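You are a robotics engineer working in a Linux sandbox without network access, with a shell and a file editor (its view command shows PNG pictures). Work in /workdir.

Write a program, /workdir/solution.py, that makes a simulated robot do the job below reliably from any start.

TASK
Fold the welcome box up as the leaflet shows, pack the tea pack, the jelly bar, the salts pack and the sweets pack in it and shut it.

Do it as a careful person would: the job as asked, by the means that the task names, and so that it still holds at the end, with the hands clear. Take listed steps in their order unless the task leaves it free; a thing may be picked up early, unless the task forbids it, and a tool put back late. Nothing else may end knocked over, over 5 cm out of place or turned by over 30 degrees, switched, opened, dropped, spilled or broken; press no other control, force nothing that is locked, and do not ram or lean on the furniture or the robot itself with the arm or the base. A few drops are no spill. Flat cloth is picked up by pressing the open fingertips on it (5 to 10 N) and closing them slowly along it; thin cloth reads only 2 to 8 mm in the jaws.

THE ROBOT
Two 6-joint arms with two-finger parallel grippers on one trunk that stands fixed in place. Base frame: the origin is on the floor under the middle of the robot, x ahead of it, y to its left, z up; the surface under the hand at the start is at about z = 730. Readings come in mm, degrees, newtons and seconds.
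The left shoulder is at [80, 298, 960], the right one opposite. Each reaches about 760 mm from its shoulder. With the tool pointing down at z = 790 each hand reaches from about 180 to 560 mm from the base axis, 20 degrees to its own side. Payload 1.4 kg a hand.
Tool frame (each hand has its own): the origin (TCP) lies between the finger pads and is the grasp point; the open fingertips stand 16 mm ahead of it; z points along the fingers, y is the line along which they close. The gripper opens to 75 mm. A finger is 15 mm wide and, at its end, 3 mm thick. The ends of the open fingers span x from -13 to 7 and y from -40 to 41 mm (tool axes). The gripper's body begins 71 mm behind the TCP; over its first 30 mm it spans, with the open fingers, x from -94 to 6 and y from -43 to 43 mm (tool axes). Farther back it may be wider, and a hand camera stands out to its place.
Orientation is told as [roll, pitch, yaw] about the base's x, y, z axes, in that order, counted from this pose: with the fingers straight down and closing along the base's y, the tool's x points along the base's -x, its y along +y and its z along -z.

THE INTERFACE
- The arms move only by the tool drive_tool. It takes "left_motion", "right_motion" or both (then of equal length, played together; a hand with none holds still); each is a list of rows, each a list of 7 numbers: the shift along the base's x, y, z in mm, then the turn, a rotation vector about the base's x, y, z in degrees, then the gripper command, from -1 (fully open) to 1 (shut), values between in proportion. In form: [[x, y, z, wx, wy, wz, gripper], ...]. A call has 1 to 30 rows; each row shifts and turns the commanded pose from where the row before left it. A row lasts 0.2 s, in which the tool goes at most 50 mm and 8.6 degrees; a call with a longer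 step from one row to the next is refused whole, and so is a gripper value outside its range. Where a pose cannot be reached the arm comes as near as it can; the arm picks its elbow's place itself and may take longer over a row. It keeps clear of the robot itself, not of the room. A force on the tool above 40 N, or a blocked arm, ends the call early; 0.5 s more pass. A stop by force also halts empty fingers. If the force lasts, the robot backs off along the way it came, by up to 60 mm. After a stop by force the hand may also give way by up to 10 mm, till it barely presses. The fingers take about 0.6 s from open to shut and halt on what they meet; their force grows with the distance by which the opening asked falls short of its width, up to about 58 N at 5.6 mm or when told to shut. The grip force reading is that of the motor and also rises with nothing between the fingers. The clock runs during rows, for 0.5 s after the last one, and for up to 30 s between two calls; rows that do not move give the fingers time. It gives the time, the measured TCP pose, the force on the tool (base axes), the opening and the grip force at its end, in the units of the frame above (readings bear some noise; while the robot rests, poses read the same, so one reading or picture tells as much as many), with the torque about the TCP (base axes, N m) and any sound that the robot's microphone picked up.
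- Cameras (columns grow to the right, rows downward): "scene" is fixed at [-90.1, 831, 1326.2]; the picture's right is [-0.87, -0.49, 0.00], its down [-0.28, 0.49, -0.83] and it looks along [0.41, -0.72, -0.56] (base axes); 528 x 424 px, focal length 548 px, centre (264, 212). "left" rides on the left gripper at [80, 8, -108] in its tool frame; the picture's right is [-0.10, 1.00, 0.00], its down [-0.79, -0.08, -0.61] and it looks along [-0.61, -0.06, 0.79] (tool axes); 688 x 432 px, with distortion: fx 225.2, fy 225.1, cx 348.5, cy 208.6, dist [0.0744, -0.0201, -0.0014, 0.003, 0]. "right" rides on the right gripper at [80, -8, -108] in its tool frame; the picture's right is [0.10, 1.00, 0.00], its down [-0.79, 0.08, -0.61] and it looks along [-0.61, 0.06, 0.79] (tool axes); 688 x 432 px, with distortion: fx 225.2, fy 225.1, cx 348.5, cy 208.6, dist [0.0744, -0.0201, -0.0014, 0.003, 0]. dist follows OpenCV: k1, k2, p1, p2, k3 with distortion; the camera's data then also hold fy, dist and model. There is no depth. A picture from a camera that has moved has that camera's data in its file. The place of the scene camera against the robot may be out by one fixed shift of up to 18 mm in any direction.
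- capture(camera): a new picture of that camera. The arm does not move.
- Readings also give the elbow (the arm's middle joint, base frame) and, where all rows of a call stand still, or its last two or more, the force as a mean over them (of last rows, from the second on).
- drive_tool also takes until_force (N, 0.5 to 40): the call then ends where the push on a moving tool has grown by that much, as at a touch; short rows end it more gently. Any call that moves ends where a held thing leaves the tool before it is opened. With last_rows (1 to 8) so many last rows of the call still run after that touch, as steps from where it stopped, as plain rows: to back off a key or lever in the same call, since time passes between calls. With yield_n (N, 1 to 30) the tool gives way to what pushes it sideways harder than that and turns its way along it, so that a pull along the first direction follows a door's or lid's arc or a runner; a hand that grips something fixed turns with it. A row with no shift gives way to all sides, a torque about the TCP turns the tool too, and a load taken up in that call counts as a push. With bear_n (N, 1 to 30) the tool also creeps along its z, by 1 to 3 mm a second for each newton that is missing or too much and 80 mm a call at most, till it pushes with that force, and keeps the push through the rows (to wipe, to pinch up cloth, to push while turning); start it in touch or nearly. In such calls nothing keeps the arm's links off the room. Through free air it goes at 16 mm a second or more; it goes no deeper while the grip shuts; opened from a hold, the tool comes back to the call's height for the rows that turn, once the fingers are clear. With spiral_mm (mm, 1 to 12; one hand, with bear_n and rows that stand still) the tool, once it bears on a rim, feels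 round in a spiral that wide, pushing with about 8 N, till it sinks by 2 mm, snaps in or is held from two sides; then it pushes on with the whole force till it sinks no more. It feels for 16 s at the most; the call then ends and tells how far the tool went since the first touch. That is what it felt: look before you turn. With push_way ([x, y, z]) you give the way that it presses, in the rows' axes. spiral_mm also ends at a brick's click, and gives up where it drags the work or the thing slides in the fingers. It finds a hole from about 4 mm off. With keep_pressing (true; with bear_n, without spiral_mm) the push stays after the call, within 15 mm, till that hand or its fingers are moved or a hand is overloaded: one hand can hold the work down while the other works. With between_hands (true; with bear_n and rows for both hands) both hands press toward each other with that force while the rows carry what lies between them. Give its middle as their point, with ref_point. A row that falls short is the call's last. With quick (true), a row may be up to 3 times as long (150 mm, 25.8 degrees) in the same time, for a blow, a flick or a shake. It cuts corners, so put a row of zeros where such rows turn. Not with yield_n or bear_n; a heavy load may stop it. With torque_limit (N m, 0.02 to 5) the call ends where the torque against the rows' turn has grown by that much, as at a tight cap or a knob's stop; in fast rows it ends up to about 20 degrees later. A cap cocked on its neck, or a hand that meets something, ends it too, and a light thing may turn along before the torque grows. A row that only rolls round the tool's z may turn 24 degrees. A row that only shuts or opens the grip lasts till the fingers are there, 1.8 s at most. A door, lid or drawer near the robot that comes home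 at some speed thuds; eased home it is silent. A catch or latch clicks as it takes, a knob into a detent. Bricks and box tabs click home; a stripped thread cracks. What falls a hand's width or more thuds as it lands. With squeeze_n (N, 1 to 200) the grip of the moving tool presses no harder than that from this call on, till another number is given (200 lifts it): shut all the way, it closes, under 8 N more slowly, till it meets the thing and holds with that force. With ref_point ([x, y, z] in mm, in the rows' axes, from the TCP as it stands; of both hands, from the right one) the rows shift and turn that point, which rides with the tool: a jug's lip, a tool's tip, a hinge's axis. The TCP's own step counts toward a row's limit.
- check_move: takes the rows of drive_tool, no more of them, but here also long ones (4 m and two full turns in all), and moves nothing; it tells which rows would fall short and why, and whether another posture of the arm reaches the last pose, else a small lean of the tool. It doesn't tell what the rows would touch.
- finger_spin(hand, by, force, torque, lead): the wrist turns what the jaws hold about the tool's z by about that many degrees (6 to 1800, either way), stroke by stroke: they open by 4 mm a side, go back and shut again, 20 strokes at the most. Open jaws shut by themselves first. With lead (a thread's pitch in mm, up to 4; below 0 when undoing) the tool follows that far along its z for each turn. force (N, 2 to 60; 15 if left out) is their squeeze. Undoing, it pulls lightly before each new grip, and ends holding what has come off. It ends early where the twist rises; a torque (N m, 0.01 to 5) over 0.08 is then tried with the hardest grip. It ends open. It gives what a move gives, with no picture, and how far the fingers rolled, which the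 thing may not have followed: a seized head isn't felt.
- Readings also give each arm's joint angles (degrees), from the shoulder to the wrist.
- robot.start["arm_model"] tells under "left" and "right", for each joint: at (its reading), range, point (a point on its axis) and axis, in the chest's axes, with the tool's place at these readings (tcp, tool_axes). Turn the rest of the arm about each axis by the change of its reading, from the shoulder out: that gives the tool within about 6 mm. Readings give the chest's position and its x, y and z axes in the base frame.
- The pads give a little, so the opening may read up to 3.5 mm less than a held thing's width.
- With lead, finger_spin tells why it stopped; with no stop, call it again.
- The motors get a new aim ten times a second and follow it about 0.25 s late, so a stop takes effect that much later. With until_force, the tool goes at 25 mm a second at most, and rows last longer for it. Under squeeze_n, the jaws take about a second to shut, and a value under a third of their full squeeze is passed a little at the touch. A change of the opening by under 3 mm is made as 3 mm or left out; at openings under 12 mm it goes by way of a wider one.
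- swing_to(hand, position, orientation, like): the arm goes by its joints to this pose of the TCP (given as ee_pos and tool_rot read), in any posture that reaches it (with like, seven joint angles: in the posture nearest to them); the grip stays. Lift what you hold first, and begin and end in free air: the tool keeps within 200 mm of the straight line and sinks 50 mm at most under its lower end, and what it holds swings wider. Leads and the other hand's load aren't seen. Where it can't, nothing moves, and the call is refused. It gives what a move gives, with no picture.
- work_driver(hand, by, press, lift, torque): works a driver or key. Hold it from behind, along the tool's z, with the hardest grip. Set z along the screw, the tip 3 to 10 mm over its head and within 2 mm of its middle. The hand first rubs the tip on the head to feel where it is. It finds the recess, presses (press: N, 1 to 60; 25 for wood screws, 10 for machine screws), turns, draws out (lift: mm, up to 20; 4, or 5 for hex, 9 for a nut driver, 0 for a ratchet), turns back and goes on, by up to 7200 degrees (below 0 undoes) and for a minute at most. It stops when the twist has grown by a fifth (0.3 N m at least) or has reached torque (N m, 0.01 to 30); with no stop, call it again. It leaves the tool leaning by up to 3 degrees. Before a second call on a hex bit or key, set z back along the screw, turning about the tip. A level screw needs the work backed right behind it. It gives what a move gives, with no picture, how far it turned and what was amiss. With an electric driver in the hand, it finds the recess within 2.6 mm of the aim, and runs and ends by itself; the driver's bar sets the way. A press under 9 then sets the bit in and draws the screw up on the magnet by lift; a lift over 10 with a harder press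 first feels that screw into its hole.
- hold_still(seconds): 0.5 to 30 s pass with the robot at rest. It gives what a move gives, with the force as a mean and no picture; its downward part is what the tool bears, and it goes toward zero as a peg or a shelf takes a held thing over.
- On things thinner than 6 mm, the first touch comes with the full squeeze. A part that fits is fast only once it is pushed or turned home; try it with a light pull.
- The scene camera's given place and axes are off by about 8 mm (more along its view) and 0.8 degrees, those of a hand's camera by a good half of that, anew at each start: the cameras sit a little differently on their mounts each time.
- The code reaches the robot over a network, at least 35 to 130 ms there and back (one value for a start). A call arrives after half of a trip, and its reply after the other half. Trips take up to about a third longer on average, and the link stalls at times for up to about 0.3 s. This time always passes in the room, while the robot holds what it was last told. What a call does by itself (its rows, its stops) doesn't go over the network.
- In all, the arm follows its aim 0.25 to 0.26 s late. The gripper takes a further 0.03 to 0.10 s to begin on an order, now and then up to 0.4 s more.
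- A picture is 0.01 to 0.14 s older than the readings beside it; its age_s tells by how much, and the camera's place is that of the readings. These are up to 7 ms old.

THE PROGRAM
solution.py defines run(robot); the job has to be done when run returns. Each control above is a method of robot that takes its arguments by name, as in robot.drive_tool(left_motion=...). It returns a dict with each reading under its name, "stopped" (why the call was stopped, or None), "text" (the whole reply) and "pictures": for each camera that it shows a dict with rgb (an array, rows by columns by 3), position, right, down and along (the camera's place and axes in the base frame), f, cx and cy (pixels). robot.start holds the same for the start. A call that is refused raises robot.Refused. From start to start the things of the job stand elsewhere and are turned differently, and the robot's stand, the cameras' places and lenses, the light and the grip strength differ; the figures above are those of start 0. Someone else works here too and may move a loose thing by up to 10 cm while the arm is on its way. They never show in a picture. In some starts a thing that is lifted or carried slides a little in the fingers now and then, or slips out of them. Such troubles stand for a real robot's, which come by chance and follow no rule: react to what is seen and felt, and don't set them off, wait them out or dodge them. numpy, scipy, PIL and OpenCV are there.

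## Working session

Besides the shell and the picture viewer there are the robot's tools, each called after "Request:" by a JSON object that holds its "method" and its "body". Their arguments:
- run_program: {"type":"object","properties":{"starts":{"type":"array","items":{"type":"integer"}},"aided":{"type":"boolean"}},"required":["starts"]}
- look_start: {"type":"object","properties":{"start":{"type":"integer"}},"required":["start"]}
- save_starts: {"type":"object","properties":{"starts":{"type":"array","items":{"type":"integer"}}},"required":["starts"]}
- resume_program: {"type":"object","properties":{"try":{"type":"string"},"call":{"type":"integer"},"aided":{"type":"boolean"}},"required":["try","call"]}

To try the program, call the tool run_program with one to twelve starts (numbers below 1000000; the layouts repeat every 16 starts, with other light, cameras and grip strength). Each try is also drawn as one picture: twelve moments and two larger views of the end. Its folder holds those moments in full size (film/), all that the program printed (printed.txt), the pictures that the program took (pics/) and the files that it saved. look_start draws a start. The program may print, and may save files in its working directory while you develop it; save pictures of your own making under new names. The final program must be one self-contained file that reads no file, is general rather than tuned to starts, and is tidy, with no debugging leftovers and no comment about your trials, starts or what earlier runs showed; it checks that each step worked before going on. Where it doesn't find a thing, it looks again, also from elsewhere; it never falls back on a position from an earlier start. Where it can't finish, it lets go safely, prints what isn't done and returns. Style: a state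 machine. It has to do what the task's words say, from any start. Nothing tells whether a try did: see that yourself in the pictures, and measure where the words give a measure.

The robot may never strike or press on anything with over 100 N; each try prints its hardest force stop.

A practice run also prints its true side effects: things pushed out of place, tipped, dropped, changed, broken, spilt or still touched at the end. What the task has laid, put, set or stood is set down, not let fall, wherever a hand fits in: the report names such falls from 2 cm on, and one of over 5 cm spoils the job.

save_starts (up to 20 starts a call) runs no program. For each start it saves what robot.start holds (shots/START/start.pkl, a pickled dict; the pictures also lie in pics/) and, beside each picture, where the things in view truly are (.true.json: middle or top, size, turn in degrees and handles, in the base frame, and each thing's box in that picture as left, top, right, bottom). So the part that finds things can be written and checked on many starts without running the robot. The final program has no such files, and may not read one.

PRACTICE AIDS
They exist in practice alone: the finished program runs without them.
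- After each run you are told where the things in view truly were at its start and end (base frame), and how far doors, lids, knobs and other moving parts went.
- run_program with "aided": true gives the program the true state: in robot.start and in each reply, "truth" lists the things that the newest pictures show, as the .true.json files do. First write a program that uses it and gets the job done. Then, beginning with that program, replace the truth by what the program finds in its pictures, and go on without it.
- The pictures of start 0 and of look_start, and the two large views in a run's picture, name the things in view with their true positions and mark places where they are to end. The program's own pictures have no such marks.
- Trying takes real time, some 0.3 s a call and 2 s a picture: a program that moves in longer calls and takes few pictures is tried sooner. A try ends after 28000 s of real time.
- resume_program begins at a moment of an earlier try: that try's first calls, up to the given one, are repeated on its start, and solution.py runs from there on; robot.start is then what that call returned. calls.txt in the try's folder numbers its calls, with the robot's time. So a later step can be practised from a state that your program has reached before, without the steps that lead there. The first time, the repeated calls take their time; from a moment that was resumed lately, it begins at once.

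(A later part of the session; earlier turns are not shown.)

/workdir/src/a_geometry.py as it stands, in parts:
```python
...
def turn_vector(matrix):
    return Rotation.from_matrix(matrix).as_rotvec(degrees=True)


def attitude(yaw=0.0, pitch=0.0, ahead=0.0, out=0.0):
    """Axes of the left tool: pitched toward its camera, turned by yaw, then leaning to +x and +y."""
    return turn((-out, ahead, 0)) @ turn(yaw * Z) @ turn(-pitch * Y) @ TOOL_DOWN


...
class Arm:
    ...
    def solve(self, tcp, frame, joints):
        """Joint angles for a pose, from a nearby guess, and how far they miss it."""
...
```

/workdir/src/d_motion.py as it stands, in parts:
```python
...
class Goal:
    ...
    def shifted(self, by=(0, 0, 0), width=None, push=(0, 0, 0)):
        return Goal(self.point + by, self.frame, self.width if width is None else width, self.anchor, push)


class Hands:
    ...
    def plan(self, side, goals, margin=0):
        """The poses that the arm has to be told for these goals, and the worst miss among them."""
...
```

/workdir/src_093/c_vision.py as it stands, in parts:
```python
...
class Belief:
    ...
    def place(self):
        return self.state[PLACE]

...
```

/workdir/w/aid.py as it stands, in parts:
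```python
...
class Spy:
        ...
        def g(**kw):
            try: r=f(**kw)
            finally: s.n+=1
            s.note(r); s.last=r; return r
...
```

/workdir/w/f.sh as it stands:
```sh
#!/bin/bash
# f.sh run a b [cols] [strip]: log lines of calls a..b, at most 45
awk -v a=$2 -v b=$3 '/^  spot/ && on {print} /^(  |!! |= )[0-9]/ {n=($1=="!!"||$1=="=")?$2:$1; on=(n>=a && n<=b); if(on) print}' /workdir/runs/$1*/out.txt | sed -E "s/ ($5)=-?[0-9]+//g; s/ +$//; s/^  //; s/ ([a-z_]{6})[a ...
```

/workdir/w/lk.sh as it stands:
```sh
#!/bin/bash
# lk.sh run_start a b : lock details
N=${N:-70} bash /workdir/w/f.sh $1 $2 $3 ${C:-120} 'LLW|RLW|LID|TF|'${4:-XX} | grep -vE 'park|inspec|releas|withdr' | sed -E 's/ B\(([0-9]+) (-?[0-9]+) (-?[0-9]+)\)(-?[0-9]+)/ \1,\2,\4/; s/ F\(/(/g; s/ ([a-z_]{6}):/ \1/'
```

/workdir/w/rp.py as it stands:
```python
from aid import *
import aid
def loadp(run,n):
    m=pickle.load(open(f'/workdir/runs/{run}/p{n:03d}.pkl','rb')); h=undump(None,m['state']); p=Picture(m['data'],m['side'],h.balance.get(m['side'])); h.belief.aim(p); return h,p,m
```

```bash
cd /workdir; grep -h "^While" runs/095_start36/out.txt | head -1 | cut -c1-420; grep -E "^  (6[01]|9[45]|12[78]|14[0-6]) hold_down" runs/095_start36/out.txt | cut -c1-110; for s in 32 33 34 35 39 41 42 43 46 47 77; do grep -m1 -B1 "hold_down:35" runs/095_start$s/out.txt | cut -c7-85 | tr '\n' '|' | sed 's/hold_down:3[45]//g'; echo; done
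```

```text
While folding up the back wall: stopped in row 4 (left hand): the arm was blocked (hand on something outside); the commanded pose is now the measured one
  60 hold_down:34 l(-25 33 0) e(5 -2 8) F(-2 1 4) B(355 -13 0)3  
  94 hold_down:34 l(-26 30 -1) e(4 -5 7) F(-1 1 4) B(333 -6 0)3  
  127 hold_down:34 r(-25 31 0) e(5 4 8) F(-1 -1 4) B(352 4 0)-2  
old_down:34 l(-25 32 -2) e(5 -2 6) F(0 0 0) B(368 3 0)5  |old_down:35 l(-26 38 -5) e(4 3 -7) F(2 -2 10) B(368 4 0)5  |
old_down:34 l(-26 32 -1) e(5 -3 7) F(-2 2 7) B(346 6 0)5  |old_down:35 l(-27 40 -4) e(3 5 -6) F(3 -3 9) B(346 7 0)5  |
old_down:34 l(-26 32 1) e(4 -3 9) F(-2 0 2) B(363 5 0)5  |old_down:35 l(-28 38 -2) e(2 3 -4) F(2 -4 9) B(363 5 0)5  |
 l(-26 32 0) e(4 -3 8) F(-1 0 3) B(376 6 0)3  | l(-30 35 -3) e(0 0 -5) F(2 -4 11) B(376 6 0)3  |
 l(-28 33 -1) e(2 -2 7) F(-1 0 2) B(356 -6 0)2  | l(-32 39 -4) e(-3 4 -6) F(2 -4 10) B(356 -5 0)1  |
 l(-24 31 3) e(6 -4 11) F(-2 1 3) B(366 1 0)3  | l(-26 36 0) e(4 2 -1) F(1 -2 12) B(366 1 0)3  |
old_down:34 l(-25 32 1) e(5 -2 9) F(-1 2 5) B(370 17 0)11  |old_down:35 l(-28 36 -1) e(2 2 -3) F(2 -2 10) B(369 17 0)11  |
old_down:34 l(-24 29 2) e(7 -5 10) F(-1 1 3) B(363 -2 0)6  |old_down:35 l(-28 33 -1) e(2 -1 -2) F(1 -4 10) B(362 -1 0)6  |
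old_down:34 l(-28 30 1) e(2 -5 9) F(-1 1 7) B(312 4 0)8  |old_down:35 l(-31 39 -2) e(-2 4 -4) F(2 -3 9) B(310 6 0)8  |
old_down:34 l(-24 34 -3) e(6 -1 5) F(-1 1 3) B(342 2 0)1  |old_down:35 l(-30 41 -6) e(0 6 -7) F(2 -3 9) B(340 5 0)1  |
old_down:34 l(-25 31 2) e(5 -4 10) F(-2 0 3) B(364 -9 0)-1  |old_down:35 l(-32 35 -3) e(-2 0 -4) F(2 -3 10) B(364 -9 0)-1  |
```

```bash
cd /workdir; for s in 32 34 35 39 41 42 43 46; do echo -n "$s: "; grep -E "^  [0-9]+ (lead_tuck_in:1(24|30|31|32)|press_lid)" runs/095_start$s/out.txt | head -8 | sed -E 's/ (LBE|LFE|RBE|RFE|LIW|RIW|LOW|ROW|LWT|RWT|LLW|RLW|BW|FW)=-?[0-9]+//g; s/ e\([^)]*\)//; s/^  [0-9]+ [a-z_]+:1//; s/ w[0-9.]+//; s/ F\([^)]*\)//; s/ B\(([0-9]+)[^)]*\)([-0-9\/]*)/ \1,\2/; s/LID=/L/; s/TF=/T/' | tail -5 | tr '\n' ';' | cut -c1-420; echo; done
```

```text
32: 30 r(-40 -1 90) 364,0 L52 T123 ;30 r(-44 -2 60) 376,-1 L72 T103 ;31 r(-45 -2 55) 377,-1 L76 T101 ;32 r(-14 4 67) 364,2 L83 T96 ;54 r(-19 8 55) 364,2 L91 T88 ;

34: 30 r(-45 1 94) 379,-1 L51 T114 ;30 r(-48 0 63) 396,1 L71 T88 ;31 r(-49 0 57) 396,1 L76 T84 ;32 r(-15 5 70) 389,2 L81 T65 ;54 r(-22 9 58) 389,2 L88 T44 ;

35: 30 r(-39 -1 91) 392,-8 L51 T125 ;30 r(-43 -3 61) 406,-9 L70 T103 ;31 r(-44 -3 55) 407,-9 L76 T100 ;32 r(-15 1 66) 392,-7 L83 T96 ;54 r(-19 5 54) 392,-7 L91 T89 ;

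39: 30 r(-40 -2 86) 369,-9 L54 T125 ;30 r(-44 -4 56) 377,-10 L73 T110 ;31 r(-44 -5 54) 377,-10 L76 T109 ;32 r(-14 1 63) 368,-14 L85 T95 ;54 r(-15 5 55) 368,-14 L91 T89 ;

41: 30 r(-45 0 90) 369,-5 L54 T116 ;30 r(-46 -3 58) 387,-8 L74 T88 ;31 r(-46 -2 55) 388,-8 L76 T86 ;32 r(-17 5 66) 383,-6 L84 T66 ;54 r(-20 7 57) 383,-6 L88 T42 ;

42: 30 r(-41 2 88) 387,-6 L56 T121 ;30 r(-46 -2 59) 396,-6 L75 T101 ;31 r(-46 -1 56) 396,-6 L77 T100 ;32 r(-13 1 66) 386,-6 L85 T94 ;54 r(-19 4 55) 386,-6 L91 T89 ;

43: 30 r(-37 5 91) 382,-6 L49 T128 ;30 r(-40 1 62) 394,-8 L68 T112 ;31 r(-41 1 55) 395,-8 L74 T109 ;32 r(-14 7 65) 378,-8 L83 T96 ;54 r(-16 11 54) 378,-8 L91 T89 ;

46: 30 r(-35 0 90) 381,0 L47 T131 ;30 r(-33 -3 65) 382,0 L53 T131 ;31 r(-30 -6 57) 382,0 L58 T136 ;31 r(-31 -6 50) 382,0 L65 T139 ;32 r(-1 -2 75) 360,1 L58 T118 ;
```

```bash
cd /workdir; E=1 N=36 bash w/f.sh 095_start46 514 556 140 'LBE|LFE|RBE|RFE|LIW|RIW|LOW|ROW|LWT|RWT|FW' | grep -vE "inspec|park" | sed -E 's/ \| r.* B\(/ B(/' | cut -c1-120; grep -h "other arm" runs/095_start4[16]/out.txt | grep "^!!" | cut -c1-200 | head -3
```

```text
514 fold_t:99 r(-8 149 235) e(2 1 0) F(0 -1 -1) w49.6 B(370 6 0)1 LLW=95 RLW=96
515 fold_t:100 r(59 28 245) e(2 1 2) F(2 0 0) w49.6 B(370 6 0)1 LLW=95 RLW=96
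516 fold_t:101 look r d (2 -1 1) err (1 -6 -1)
517 fold_t:102 r(64 3 202) e(4 1 3) F(1 0 0) w49.6 B(370 6 0)1 BW=90 LLW=95 RLW=96
518 fold_t:103 r(62 4 199) e(1 0 -1) F(-1 0 0) w1.1 B(379 6 0)1 BW=89 LLW=95 RLW=96 TF=3
519 fold_t:106 r(31 4 177) e(0 0 -4) F(0 0 6) w1.1 B(378 7 0)1 BW=89 LLW=95 RLW=96 TF=69
520 fold_t:108 r(26 7 161) e(8 -3 9) F(-1 -1 3) w40.6 B(379 6 0)1 BW=90 LID=7 LLW=95 RLW=95 TF=98
521 fold_t:109 r(1 25 209) e(2 1 -2) F(1 -2 -1) w50.3 B(379 6 0)1 LLW=95 RLW=95 TF=51
= 523 review 0.84  err (2 -6 -1) TF~50/nan LLW~96/95 RLW~95/95
526 fold_t:99 r(-9 149 235) e(1 1 0) F(-2 0 0) w50.3 B(379 6 0)1 LLW=95 RLW=95 TF=51
527 fold_t:100 r(-2 29 219) e(5 0 3) F(0 0 1) w50.3 B(379 6 0)1 LLW=95 RLW=95 TF=51
528 fold_t:101 look r d (2 -1 0) err (0 -7 -2)
529 fold_t:102 r(28 3 189) e(2 1 1) F(0 0 0) w50.3 B(379 6 0)1 BW=90 LLW=95 RLW=95 TF=51
530 fold_t:103 r(28 2 189) e(2 2 1) F(0 0 0) w1.1 B(379 6 0)1 BW=90 LLW=95 RLW=95 TF=49
531 fold_t:106 r(23 2 177) e(2 2 -2) F(0 0 5) w1.1 B(378 6 0)1 BW=90 LLW=95 RLW=95 TF=69
532 fold_t:108 r(22 6 152) e(5 -2 1) F(-1 0 3) w40.1 B(381 4 0)0 BW=90 LID=4 LLW=95 RLW=95 TF=118
533 fold_t:109 r(-2 27 210) e(1 0 -1) F(-1 0 -1) w50.0 B(381 4 0)0 LLW=95 RLW=95 TF=62
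= 535 review 0.84  err (1 -6 0) TF~62/nan LLW~97/95 RLW~95/95
538 lid:399 r(-7 150 235) e(3 0 0) F(-1 -1 -1) w50.0 B(381 4 0)0 LLW=95 RLW=95 TF=62
539 lead_t:120 r(23 0 222) e(2 0 -1) F(-2 -2 -1) w50.0 B(381 4 0)0 LLW=95 RLW=95 TF=62
540 lead_t:121 look r d (2 -2 2) err (1 -5 -1)
541 lead_t:123 r(26 1 188) e(4 -1 -4) F(0 1 -1) w47.0 B(381 4 0)0 BW=90 LLW=95 RLW=95 TF=62
542 lead_t:124 r(24 1 153) e(0 -1 -2) F(1 1 4) w32.2 B(381 4 0)0 BW=90 LID=3 LLW=95 RLW=95 TF=118
543 lead_t:130 r(3 1 141) e(8 -1 2) F(2 1 2) w32.2 B(381 4 0)0 BW=91 LID=10 LLW=95 RLW=95 TF=122
544 lead_t:130 r(-18 0 121) e(10 0 5) F(0 1 2) w35.4 B(381 4 0)0 BW=91 LID=25 LLW=95 RLW=95 TF=127
545 lead_t:130 r(-35 0 90) e(8 0 3) F(0 0 2) w35.4 B(381 4 0)0 BW=91 LID=47 LLW=95 RLW=95 TF=131
546 lead_t:130 r(-33 -3 65) e(14 3 11) F(0 0 1) w49.2 B(382 5 0)0 BW=91 LID=53 LLW=95 RLW=95 TF=131
547 lead_t:131 r(-30 -6 57) e(20 5 16) F(0 -1 3) w49.2 B(382 5 0)0 BW=91 LID=58 LLW=95 RLW=95 TF=136
548 lead_t:131 r(-31 -6 50) e(21 6 16) F(-1 -1 3) w49.3 B(382 5 0)0 BW=91 LID=65 LLW=95 RLW=95 TF=139
549 lead_t:132 r(-1 -2 75) e(11 2 6) F(0 0 3) w67.8 B(360 3 0)1 BW=91 LID=58 LLW=95 RLW=95 TF=118
550 press_:154 r(-1 1 66) e(12 -1 9) F(-2 -1 18) w68.8 B(361 3 2)1/2 BW=89 LID=72 LLW=95 RLW=95 TF=118
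551 leave_:159 r(-1 1 89) e(0 0 -2) F(-1 0 1) w67.6 B(362 3 0)1 BW=90 LID=54 LLW=95 RLW=95 TF=105

!! 559 lead_tuck_in:120  (0 0 8) (-1 -1 1) row 5 (row 5: the arm would meet the other arm; short by 7.0 mm and 1.0 degrees)
!! 573 lead_tuck_in:120  (0 -2 8) (-2 -4 2) row 5 (row 5: the arm would meet the other arm; short by 15.0 mm and 1.0 degrees)
!! 588 lead_tuck_in:120  (0 -1 7) (-1 -3 0) row 5 (row 5: the arm would meet the other arm; short by 9.0 mm and 1.0 degrees)
```

```bash
cd /workdir/w; cat > t1.py <<'E'
from rp import *
h,p,m=loadp('095_start46',540); b=h.belief
def off(side,g):
    a=h.plan(side,[g.shifted()])[0][0]; (c,),w=h.plan(side,[g],3); arm=h.arms[side]
    j0=arm.solve(a[0],a[1],arm.joints)[0]; j1=arm.solve(c[0],c[1],j0)[0]
    mg=np.minimum(j1-arm.limits[:,0],arm.limits[:,1]-j1); k=mg.argmin(); m0=np.minimum(j0-arm.limits[:,0],arm.limits[:,1]-j0)
    return f"{np.linalg.norm(c[0]-a[0]):.0f}mm {np.linalg.norm(turn_vector(c[1]@a[1].T)):.1f}d j{np.abs(j1-j0).max():.0f} m{k}:{mg[k]:.0f}/{m0.argmin()}:{m0.min():.0f} w{w:.0f}"
for x in (300,330,358):
    b.place[[0,1,3]]=x,0,4
    print(x,*[off(LEFT,h.at(LEFT,(-30,35,1.6),attitude(-90,25,a,o),0,push=(0,d,-f))) for a,o,d,f in((-10,10,1.4,15),(-4,10,1.4,15),(0,10,1.4,16),(0,10,0,17))],sep=' | ')
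for x in (350,385):
    b.place[[0,1,3]]=x,0,0
    print(x,*[off(LEFT,h.at(LEFT,(62,y,0),attitude(-90,p,a),OPEN,-1,(0,0,-9))) for y,p,a in((0,25,0),(15,35,10),(15,40,15),(20,45,20))],sep=' | ')
E
python3 t1.py; git -C /workdir log --oneline 2>/dev/null | head -2; grep -n "ahead=-10\|, -10, 10" ../src_090/*.py | head
```

```text
300 | 90mm 17.6d j11 m2:25/2:28 w0 | 83mm 16.2d j10 m2:29/2:32 w0 | 82mm 16.0d j9 m2:32/2:35 w0 | 76mm 14.7d j8 m2:32/2:35 w0
330 | 91mm 17.7d j11 m2:31/2:33 w0 | 83mm 16.1d j9 m2:35/2:38 w0 | 82mm 15.9d j8 m2:38/2:41 w0 | 77mm 14.7d j8 m2:38/2:41 w0
358 | 93mm 17.8d j11 m2:36/2:39 w0 | 84mm 16.1d j9 m2:41/2:43 w0 | 83mm 15.8d j8 m2:44/2:47 w0 | 78mm 14.7d j7 m2:44/2:47 w0
350 | 37mm 4.9d j3 m2:45/2:43 w0 | 37mm 5.1d j4 m2:42/2:40 w0 | 38mm 5.7d j5 m2:38/2:37 w0 | 40mm 6.4d j6 m2:35/2:34 w0
385 | 40mm 5.0d j3 m2:31/2:29 w0 | 40mm 5.1d j4 m2:26/2:24 w0 | 41mm 5.6d j5 m2:21/2:19 w0 | 43mm 6.3d j6 m2:16/2:15 w0
../src_090/g_walls.py:60:    hold_down(hands, -side, *(((-30, 35), 17, -10, 10, 1.5) if end == BACK else ((-25, 35), 17, 0, 10)))
```

```bash
cd /workdir; N=60 bash w/f.sh 095_start34 552 665 140 'LBE|LFE|RBE|RFE|LIW|RIW|LOW|ROW|LWT|RWT|FW|BW|LLW|RLW' | grep -vE "inspec|park|leave|look| lid:" | sed -E 's/ \| r.* B\(/ B(/; s/ F\([^)]*\)//; s/ w[0-9.]+//' | cut -c1-90 | head -42
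```

```text
553 back_u:142 l(76 0 93) B(389 6 0)2 LID=54
555 back_u:144 l(66 3 -3) B(379 6 0)4 LID=53
557 lead_t:120 r(-58 3 157) B(379 6 0)4 LID=53 TF=52
559 lead_t:126 r(-63 1 132) B(379 6 0)4 LID=53 TF=52
560 lead_t:127 r(-43 2 105) B(379 6 0)4 LID=53 TF=108
561 lead_t:130 r(-57 4 80) B(379 6 0)4 LID=66 TF=97
562 lead_t:130 r(-59 4 73) B(379 6 0)4 LID=70 TF=95
563 lead_t:130 r(-61 3 64) B(379 6 0)4 LID=75 TF=92
564 lead_t:130 r(-62 4 55) B(379 6 0)4 LID=79 TF=90
565 lead_t:132 r(-24 6 66) B(378 5 0)4 LID=84 TF=65
566 press_:154 r(-27 8 58) B(378 5 0)4 LID=88 TF=43
= 571 review 0.99  err (0 -5 -1) LID~55/nan TF~52/nan
574 back_u:142 l(76 0 93) B(375 5 0)5 LID=55
576 back_u:144 l(66 1 -3) B(363 3 0)8 LID=54
578 lead_t:120 r(-59 0 156) B(363 3 0)8 LID=54 TF=52
580 lead_t:126 r(-65 0 127) B(363 3 0)8 LID=54 TF=52
581 lead_t:127 r(-42 0 105) B(365 3 0)8 LID=54 TF=104
582 lead_t:130 r(-56 2 81) B(365 3 0)8 LID=67 TF=93
583 lead_t:130 r(-59 2 71) B(365 3 0)8 LID=72 TF=92
584 lead_t:130 r(-60 2 63) B(365 3 0)8 LID=75 TF=90
585 lead_t:130 r(-60 2 56) B(365 3 0)8 LID=78 TF=89
586 lead_t:132 r(-20 3 69) B(364 2 0)8 LID=81 TF=65
587 press_:154 r(-25 6 58) B(363 2 0)8 LID=88 TF=43
= 592 review 0.72  err (2 -3 0) LID~55/nan TF~-36/nan
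595 back_u:142 l(77 2 93) B(363 1 0)8 LID=55
597 back_u:144 l(67 4 -3) B(354 -1 0)11 LID=54
599 lead_t:120 r(-55 0 157) B(354 -1 0)11 LID=54 TF=52
601 lead_t:126 r(-63 -1 129) B(354 -1 0)11 LID=54 TF=52
602 lead_t:127 r(-45 0 104) B(355 0 0)11 LID=56 TF=109
603 lead_t:130 r(-58 1 81) B(355 0 0)11 LID=66 TF=98
604 lead_t:130 r(-60 1 72) B(355 0 0)11 LID=71 TF=94
605 lead_t:130 r(-61 2 65) B(355 0 0)11 LID=75 TF=93
606 lead_t:130 r(-63 2 57) B(355 0 0)11 LID=78 TF=90
607 lead_t:132 r(-21 3 71) B(353 -3 0)11 LID=80 TF=65
608 press_:154 r(-25 6 59) B(353 -3 0)11 LID=88 TF=46
= 613 review 0.99  err (1 -5 -1) LID~55/nan TF~52/nan
```

```bash
cd /workdir; for r in "77 266 296" "41 340 356"; do set -- $r; C=135 N=40 bash w/lk.sh 095_start$1 $2 $3 'LBE|LFE|LOW' | grep -v look | sed -E 's/ [0-9]+,-?[0-9]+,-?[0-9]+//; s/R(FE|BE|IW|OW|WT)=/\1/g; s/^[0-9]+ //' | cut -c1-100; done
```

```text
roll_s165 r(-1 78 67)(0 -1 2) w29.9 BE90 FE94 IW12 OW90 WT57
roll_s174 r(-1 77 60)(-1 -2 4) w30.0 BE90 FE95 IW25 OW90 WT70
roll_s174 r(0 82 61)(0 1 2) w27.1 BE89 FE89 IW20 OW86 WT74
roll_s174 r(0 88 59)(-1 1 4) w27.2 BE89 FE88 IW19 OW82 WT77
roll_s174 r(0 91 59)(-1 1 5) w24.6 BE89 FE87 IW19 OW79 WT78
roll_s174 r(-1 82 62)(0 0 1) w27.7 BE89 FE88 IW16 OW84 WT75
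roll_s174 r(-3 66 62)(0 0 2) w33.7 BE90 FE96 IW16 OW90 WT72
roll_s174 r(-3 68 48)(0 0 2) w33.7 BE90 FE95 IW53 OW90 WT67
roll_s174 r(-3 73 36)(-1 0 2) w30.8 BE90 FE91 IW80 OW90 WT66
roll_s174 r(-2 78 32)(-1 1 2) w24.1 BE90 FE89 IW92 OW89 WT64
roll_s174 r(-1 79 31)(-1 -1 3) w17.2 BE90 FE89 IW98 OW89 WT63
roll_s174 r(0 85 31)(-1 -1 3) w11.8 BE90 FE90 IW111 OW90 WT58
pinch_182 r(-1 91 30)(-2 -1 2) w5.9 BE90 FE90 IW120 OW90 WT60
stroke197 r(0 91 30)(0 0 1) w5.9 BE90 FE90 IW120 OW90 WT60
stroke200 r(-1 92 29)(-2 -1 12) w5.9 BE90 FE90 IW120 OW90 WT60
stroke200 r(2 92 17)(-3 -1 16) w6.2 BE90 FE90 IW119 OW90 WT61
stroke201 r(2 92 18)(0 -1 2) w6.0 BE90 FE90 IW119 OW90 WT61
stroke196 r(-1 90 27)(1 0 -1) w8.1 BE90 FE90 IW119 OW90 WT57
stroke197 r(-2 91 26)(1 1 1) w5.7 BE90 FE90 IW121 OW90 WT58
stroke200 r(-2 93 24)(-4 -1 17) w5.8 BE90 FE90 IW121 OW90 WT58
stroke200 r(-1 93 17)(-5 -1 23) w6.1 BE90 FE90 IW118 OW90 WT62
stroke201 r(1 92 19)(-2 0 7) w5.8 BE90 FE90 IW118 OW90 WT62
stroke196 r(-1 90 27)(0 1 -1) w7.8 BE90 FE90 IW120 OW90 WT57
stroke197 r(-1 91 27)(0 0 0) w5.6 BE90 FE90 IW121 OW90 WT58
stroke200 r(-1 93 25)(-3 -1 22) w5.6 BE90 FE90 IW121 OW90 WT58
stroke200 r(-3 94 19)(-9 -2 32) w5.7 BE90 FE90 IW120 OW90 WT60
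stroke201 r(0 92 24)(-4 -1 8) w5.6 BE90 FE90 IW120 OW90 WT60

roll_s174 r(2 84 63)(1 0 2) w27.5 BE89 FE88 IW11 OW84 WT72
roll_s174 r(3 96 60)(0 1 4) w27.5 BE88 FE85 IW11 OW73 WT84
roll_s174 r(3 100 59)(0 -1 5) w24.6 BE88 FE84 IW10 OW70 WT87
roll_s174 r(1 87 63)(0 0 0) w27.8 BE89 FE87 IW8 OW79 WT81
roll_s174 r(0 70 64)(0 -1 0) w33.6 BE90 FE98 IW9 OW90 WT72
roll_s174 r(0 68 52)(-1 0 4) w33.6 BE90 FE96 IW53 OW90 WT60
roll_s174 r(0 73 40)(0 0 2) w30.7 BE90 FE90 IW82 OW89 WT60
roll_s174 r(-1 77 37)(0 1 3) w24.6 BE89 FE89 IW92 OW89 WT59
roll_s174 r(0 80 35)(-1 0 3) w17.6 BE89 FE89 IW97 OW89 WT58
roll_s174 r(1 84 36)(-1 0 4) w12.2 BE90 FE90 IW109 OW90 WT57
pinch_182 r(1 91 35)(-2 0 6) w5.8 BE90 FE90 IW120 OW90 WT59
stroke197 r(1 91 35)(-1 -1 4) w6.1 BE90 FE90 IW120 OW90 WT59
stroke200 r(1 92 32)(-4 -1 14) w6.1 BE90 FE90 IW117 OW90 WT63
stroke200 r(2 92 25)(-5 0 18) w6.4 BE90 FE90 IW95 OW90 WT86
stroke201 r(3 91 27)(0 1 5) w6.4 BE90 FE90 IW93 OW90 WT87
stroke197 r(2 90 28)(1 0 -1) w6.4 BE90 FE90 IW93 OW90 WT87
stroke200 r(1 91 26)(-3 2 13) w6.4 BE90 FE90 IW94 OW90 WT87
```

```bash
cd /workdir && wc -l src/*.py && cat w/build.sh w/go.sh && cat src/a_geometry.py src/b_carton.py
```

```text
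   122 src/a_geometry.py
   112 src/b_carton.py
   408 src/c_vision.py
   236 src/d_motion.py
    94 src/e_things.py
   112 src/f_hold.py
   136 src/g_walls.py
   217 src/h_sides.py
   135 src/i_packing.py
   160 src/j_lid.py
   413 src/k_job.py
  2145 total
#!/bin/bash
cat /workdir/src/[a-k]_*.py > ${1:-/workdir/solution.py}
#!/bin/bash
# go.sh UNTIL [strict] [runs-glob] [extra]
cat > /workdir/solution.py <<EOT
import sys; sys.path.insert(0,'/workdir/w')
from aid import *
@main
def run(robot):
    CFG.update(until='$1',strict=${2:-0})
    job=auto(robot,'${3:-}')
    job.attempts['recovery']=0
    $4
    job.run()
EOT
import re
from collections import Counter
from enum import Enum
from itertools import pairwise, product

import cv2
import numpy as np
from scipy import ndimage
from scipy.optimize import least_squares
from scipy.spatial.distance import cdist
from scipy.spatial.transform import Rotation

LEFT, RIGHT = 1, -1
SIDES = (LEFT, RIGHT)
FRONT, BACK = -1, 1
NAME = {LEFT: "left", RIGHT: "right"}
X, Y, Z = np.eye(3)
TABLE = 730.0
TOOL_DOWN = np.diag([-1.0, 1.0, -1.0])


class Trouble(Exception):
    """The job can't be finished."""


class Interrupted(Exception):
    """A step went wrong and has to be begun anew."""


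# ----------------------------------------------------------------------------- geometry

def vec(*values):
    return np.array(values, float)


def sind(angle):
    return np.sin(np.radians(angle))


def cosd(angle):
    return np.cos(np.radians(angle))


def wrap(angle, period=360.0):
    return (angle + period / 2) % period - period / 2


def turn(vector):
    """Rotation matrix of a rotation vector in degrees."""
    return cv2.Rodrigues(np.radians(np.asarray(vector, float)))[0]


def turn_vector(matrix):
    return Rotation.from_matrix(matrix).as_rotvec(degrees=True)


def attitude(yaw=0.0, pitch=0.0, ahead=0.0, out=0.0):
    """Axes of the left tool: pitched toward its camera, turned by yaw, then leaning to +x and +y."""
    return turn((-out, ahead, 0)) @ turn(yaw * Z) @ turn(-pitch * Y) @ TOOL_DOWN


# ----------------------------------------------------------------------------- arm

JOINTS = [0, 1, 3, 4, 5, 6]
STRAIGHTEST = 36    # with the elbow straighter than this, its reading can't be trusted
OPEN = 75.0
TIP, MID, HEEL = vec(6.5, 0, 14.5), vec(-1, 0, 14.5), vec(-8.5, 0, 14.5)    # across the end of a finger
PAD, SEEN_TIP, CAMERA = vec(-1, 0, 11), vec(7, 0, 12.5), vec(80, 0, -108)
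STIFFNESS = np.radians(vec(80, 80, 80, 10, 10, 10)) * 1000


class Arm:
    """Kinematics of one arm, its latest readings and what it was last told."""

    def __init__(self, side, start):
        self.side, self.name = side, NAME[side]
        model, chest = start["arm_model"][self.name], np.array(start["chest position"])
        self.zero = np.array(model["at"])[JOINTS]
        self.limits = np.array(model["range"], float)[JOINTS]
        self.limits[2, 0] = STRAIGHTEST
        self.points = np.array(model["point"])[JOINTS] + chest
        axes = np.array(model["axis"])[JOINTS]
        self.axes = axes / np.linalg.norm(axes, axis=1)[:, None]
        self.home = np.array(model["tcp"]) + chest
        self.home_axes = Rotation.from_matrix(np.array(model["tool_axes"]).T).as_matrix()
        self.read(start)
        self.told, self.told_width, self.told_known = self.pose, self.width, True

    def read(self, reply):
        self.joints = np.array(reply[self.name + "_joint angles"])[JOINTS]
        angles = Rotation.from_euler("xyz", reply[self.name + "_tool_rot"], degrees=True)
        self.pose = np.array(reply[self.name + "_ee_pos"]), angles.as_matrix() @ TOOL_DOWN
        self.force = np.array(reply[self.name + "_contact_force"])
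        self.width = reply[self.name + "_gripper_width"]

    def chain(self, joints):
        """TCP, tool axes, and the axis and a point of each joint."""
        frame, shift, axes, points = np.eye(3), np.zeros(3), [], []
        for axis, point, angle in zip(self.axes, self.points, joints - self.zero):
            axes.append(frame @ axis)
            points.append(frame @ point + shift)
            frame = frame @ turn(axis * angle)
            shift = points[-1] - frame @ point
        return frame @ self.home + shift, frame @ self.home_axes, np.array(axes), np.array(points)

    def solve(self, tcp, frame, joints):
        """Joint angles for a pose, from a nearby guess, and how far they miss it."""
        weight = vec(1, 1, 1, 3, 3, 3)
        for _ in range(40):
            at, at_frame, axes, points = self.chain(joints)
            miss = np.r_[tcp - at, turn_vector(frame @ at_frame.T)] * weight
            if np.abs(miss).max() < 0.1:
                break
            jac = np.vstack([np.radians(np.cross(axes, at - points)).T, axes.T]) * weight[:, None]
            step = np.linalg.solve(jac.T @ jac + 0.05 * np.eye(6), jac.T @ miss)
            joints = np.clip(joints + step * min(1, 20 / np.abs(step).max()), *self.limits.T)
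        return joints, np.linalg.norm(miss)

    def sag_levers(self, joints):
        """Level distance (in units of 100 mm) of the hand's weight from each joint's axis."""
        tcp, frame, axes, points = self.chain(joints)
        return np.sum(np.cross(tcp + frame @ vec(-35, 0, -110) - points, -Z) * axes, axis=1) / 100


# ----------------------------------------------------------------------------- the carton

CARD = 1.6
BASE_X, BASE_Y, WALL = 56.0, 93.0, 57.0


def both_halves(half):
    return half + [(x, -y) for x, y in reversed(half)]


def die_line():
    """name: (parent, point on its crease, direction away from the crease, outline), all as lying flat.

    The carton's frame lies in the middle of its base, x toward the lid and y to the left.
    """
    panels = {
        "base": (None, None, None, both_halves([(-56, 93), (56, 93)])),
        "front": ("base", (-56, 0), -X, both_halves([(-112.7, 11), (-112.7, 90.5), (-56, 90.5)])),
        "back": ("base", (56, 0), X, both_halves([(56, 90.5), (113, 90.5)])),
        "lid": ("back", (113, 0), X, both_halves([(113, 85), (222.6, 85)])),
        "tuck": ("lid", (222.6, 0), X, both_halves([(222.6, 80.3), (255, 80.3), (265, 77.6), (272.6, 70), (275.3, 60)])),
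    }
    ear = [(58, 90.5), (61, 140.5), (95.7, 140.5), (109.7, 116), (111.7, 90.5)]
    for side in SIDES:
        for name, parent, crease, outline in (
            ("front ear", "front", 90.5, [(-x, y) for x, y in ear]),
            ("back ear", "back", 90.5, ear),
            ("wing", "lid", 85, [(116, 85), (117, 92), (121, 100), (128, 109), (140, 119.5), (161, 132.8),
                                 (202.3, 132.8), (219, 85)]),
            ("outer", "base", 93, [(-56, 93), (-56, 150), (56, 150), (56, 93)]),
            ("top", ("outer", side), 150, [(-53, 150), (-53, 155), (53, 155), (53, 150)]),
            ("inner", ("top", side), 155, [(-53, 155), (-50, 209), (-18, 209), (18, 209), (50, 209), (53, 155)]),
        ):
            panels[name, side] = (parent, (0, side * crease), side * Y, [(x, side * y) for x, y in outline])
    return panels


PANELS = die_line()
CREASES = [name for name in PANELS if name != "base"]
OUTLINES = [np.array([(*corner, 0) for corner in panel[3]], float) for panel in PANELS.values()]
OUTLINE_SPANS = list(pairwise(np.cumsum([0] + [len(outline) for outline in OUTLINES])))


def lineage(name):
    return [] if name == "base" else lineage(PANELS[name][0]) + [name]


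def fold(place, angles):
    """Frame (axes, origin) of each panel, for a carton at place = (x, y, z, yaw)."""
    frames = {"base": (turn(place[3] * Z), place[:3])}
    for name, angle in zip(CREASES, angles):
        parent, point, away, _ = PANELS[name]
        axes, origin = frames[parent]
        point, bend = vec(*point, 0), turn(vec(away[1], -away[0], 0) * angle)
        frames[name] = axes @ bend, origin + axes @ (point - bend @ point)
    return frames


def crease_line(frames, name):
    _, point, away, _ = PANELS[name]
    axes, origin = frames[name]
    return axes @ np.cross(away, Z), origin + axes @ vec(*point, 0)


def edge_samples(step=4.0):
    """Points along all edges: their panel, place, outward direction, and whether the edge is a cut one."""
    rows = []
    for index, (name, (_, _, _, outline)) in enumerate(PANELS.items()):
        corners = np.array(outline, float)
        for a, b in zip(corners, np.roll(corners, -1, axis=0)):
            length = np.linalg.norm(b - a)
            along = (b - a) / length
            normal = vec(along[1], -along[0])
            normal *= np.sign(normal @ (a - corners.mean(axis=0)))
            for distance in np.arange(2.5, length - 2.4, step):
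                point = a + along * distance
                if name == "front" and point[0] < -100 and abs(point[1]) < 13:
                    continue
                if name[0] == "inner" and abs(point[1]) > 208 and 16 < abs(point[0]) < 41:
                    continue
                rows.append((index, *point, *normal, 0))
    for x in (-37, -33, -29, -25, -21, 21, 25, 29, 33, 37):
        for side in SIDES:
            rows += [(0, x, side * 85, 0, side, 1), (0, x, side * 89.5, 0, -side, 1)]
    rows = np.array(rows)
    flat = np.zeros(len(rows))
    return rows[:, 0].astype(int), np.c_[rows[:, 1:3], flat], np.c_[rows[:, 3:5], flat], rows[:, 5] > 0


EDGE_PANEL, EDGE_POINT, EDGE_NORMAL, EDGE_SLOT = edge_samples()
MOVED_BY = np.array([[crease in lineage(name) for crease in CREASES] for name in PANELS])


def first_hit(frames, eye, points, skip=None):
    """How far along the rays from eye to points the nearest panel lies (1 = at the point, inf = none)."""
    nearest = np.full(len(points), np.inf)
    for index, (name, (_, _, _, outline)) in enumerate(PANELS.items()):
        axes, origin = frames[name]
        start, rays = (eye - origin) @ axes, (points - eye) @ axes
        share = -start[2] / np.where(np.abs(rays[:, 2]) < 1e-9, 1e-9, rays[:, 2])
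        spots = start[:2] + rays[:, :2] * share[:, None]
        corners = np.array(outline, float)
        sides = np.roll(corners, -1, axis=0) - corners
        offsets = spots[:, None] - corners
        sense = sides[:, 0] * offsets[..., 1] - sides[:, 1] * offsets[..., 0]
        inside = ((sense >= 0).all(axis=1) | (sense <= 0).all(axis=1)) & (share > 0)
        if skip is not None:
            inside &= skip != index
        nearest = np.where(inside, np.minimum(nearest, share), nearest)
    return nearest
```

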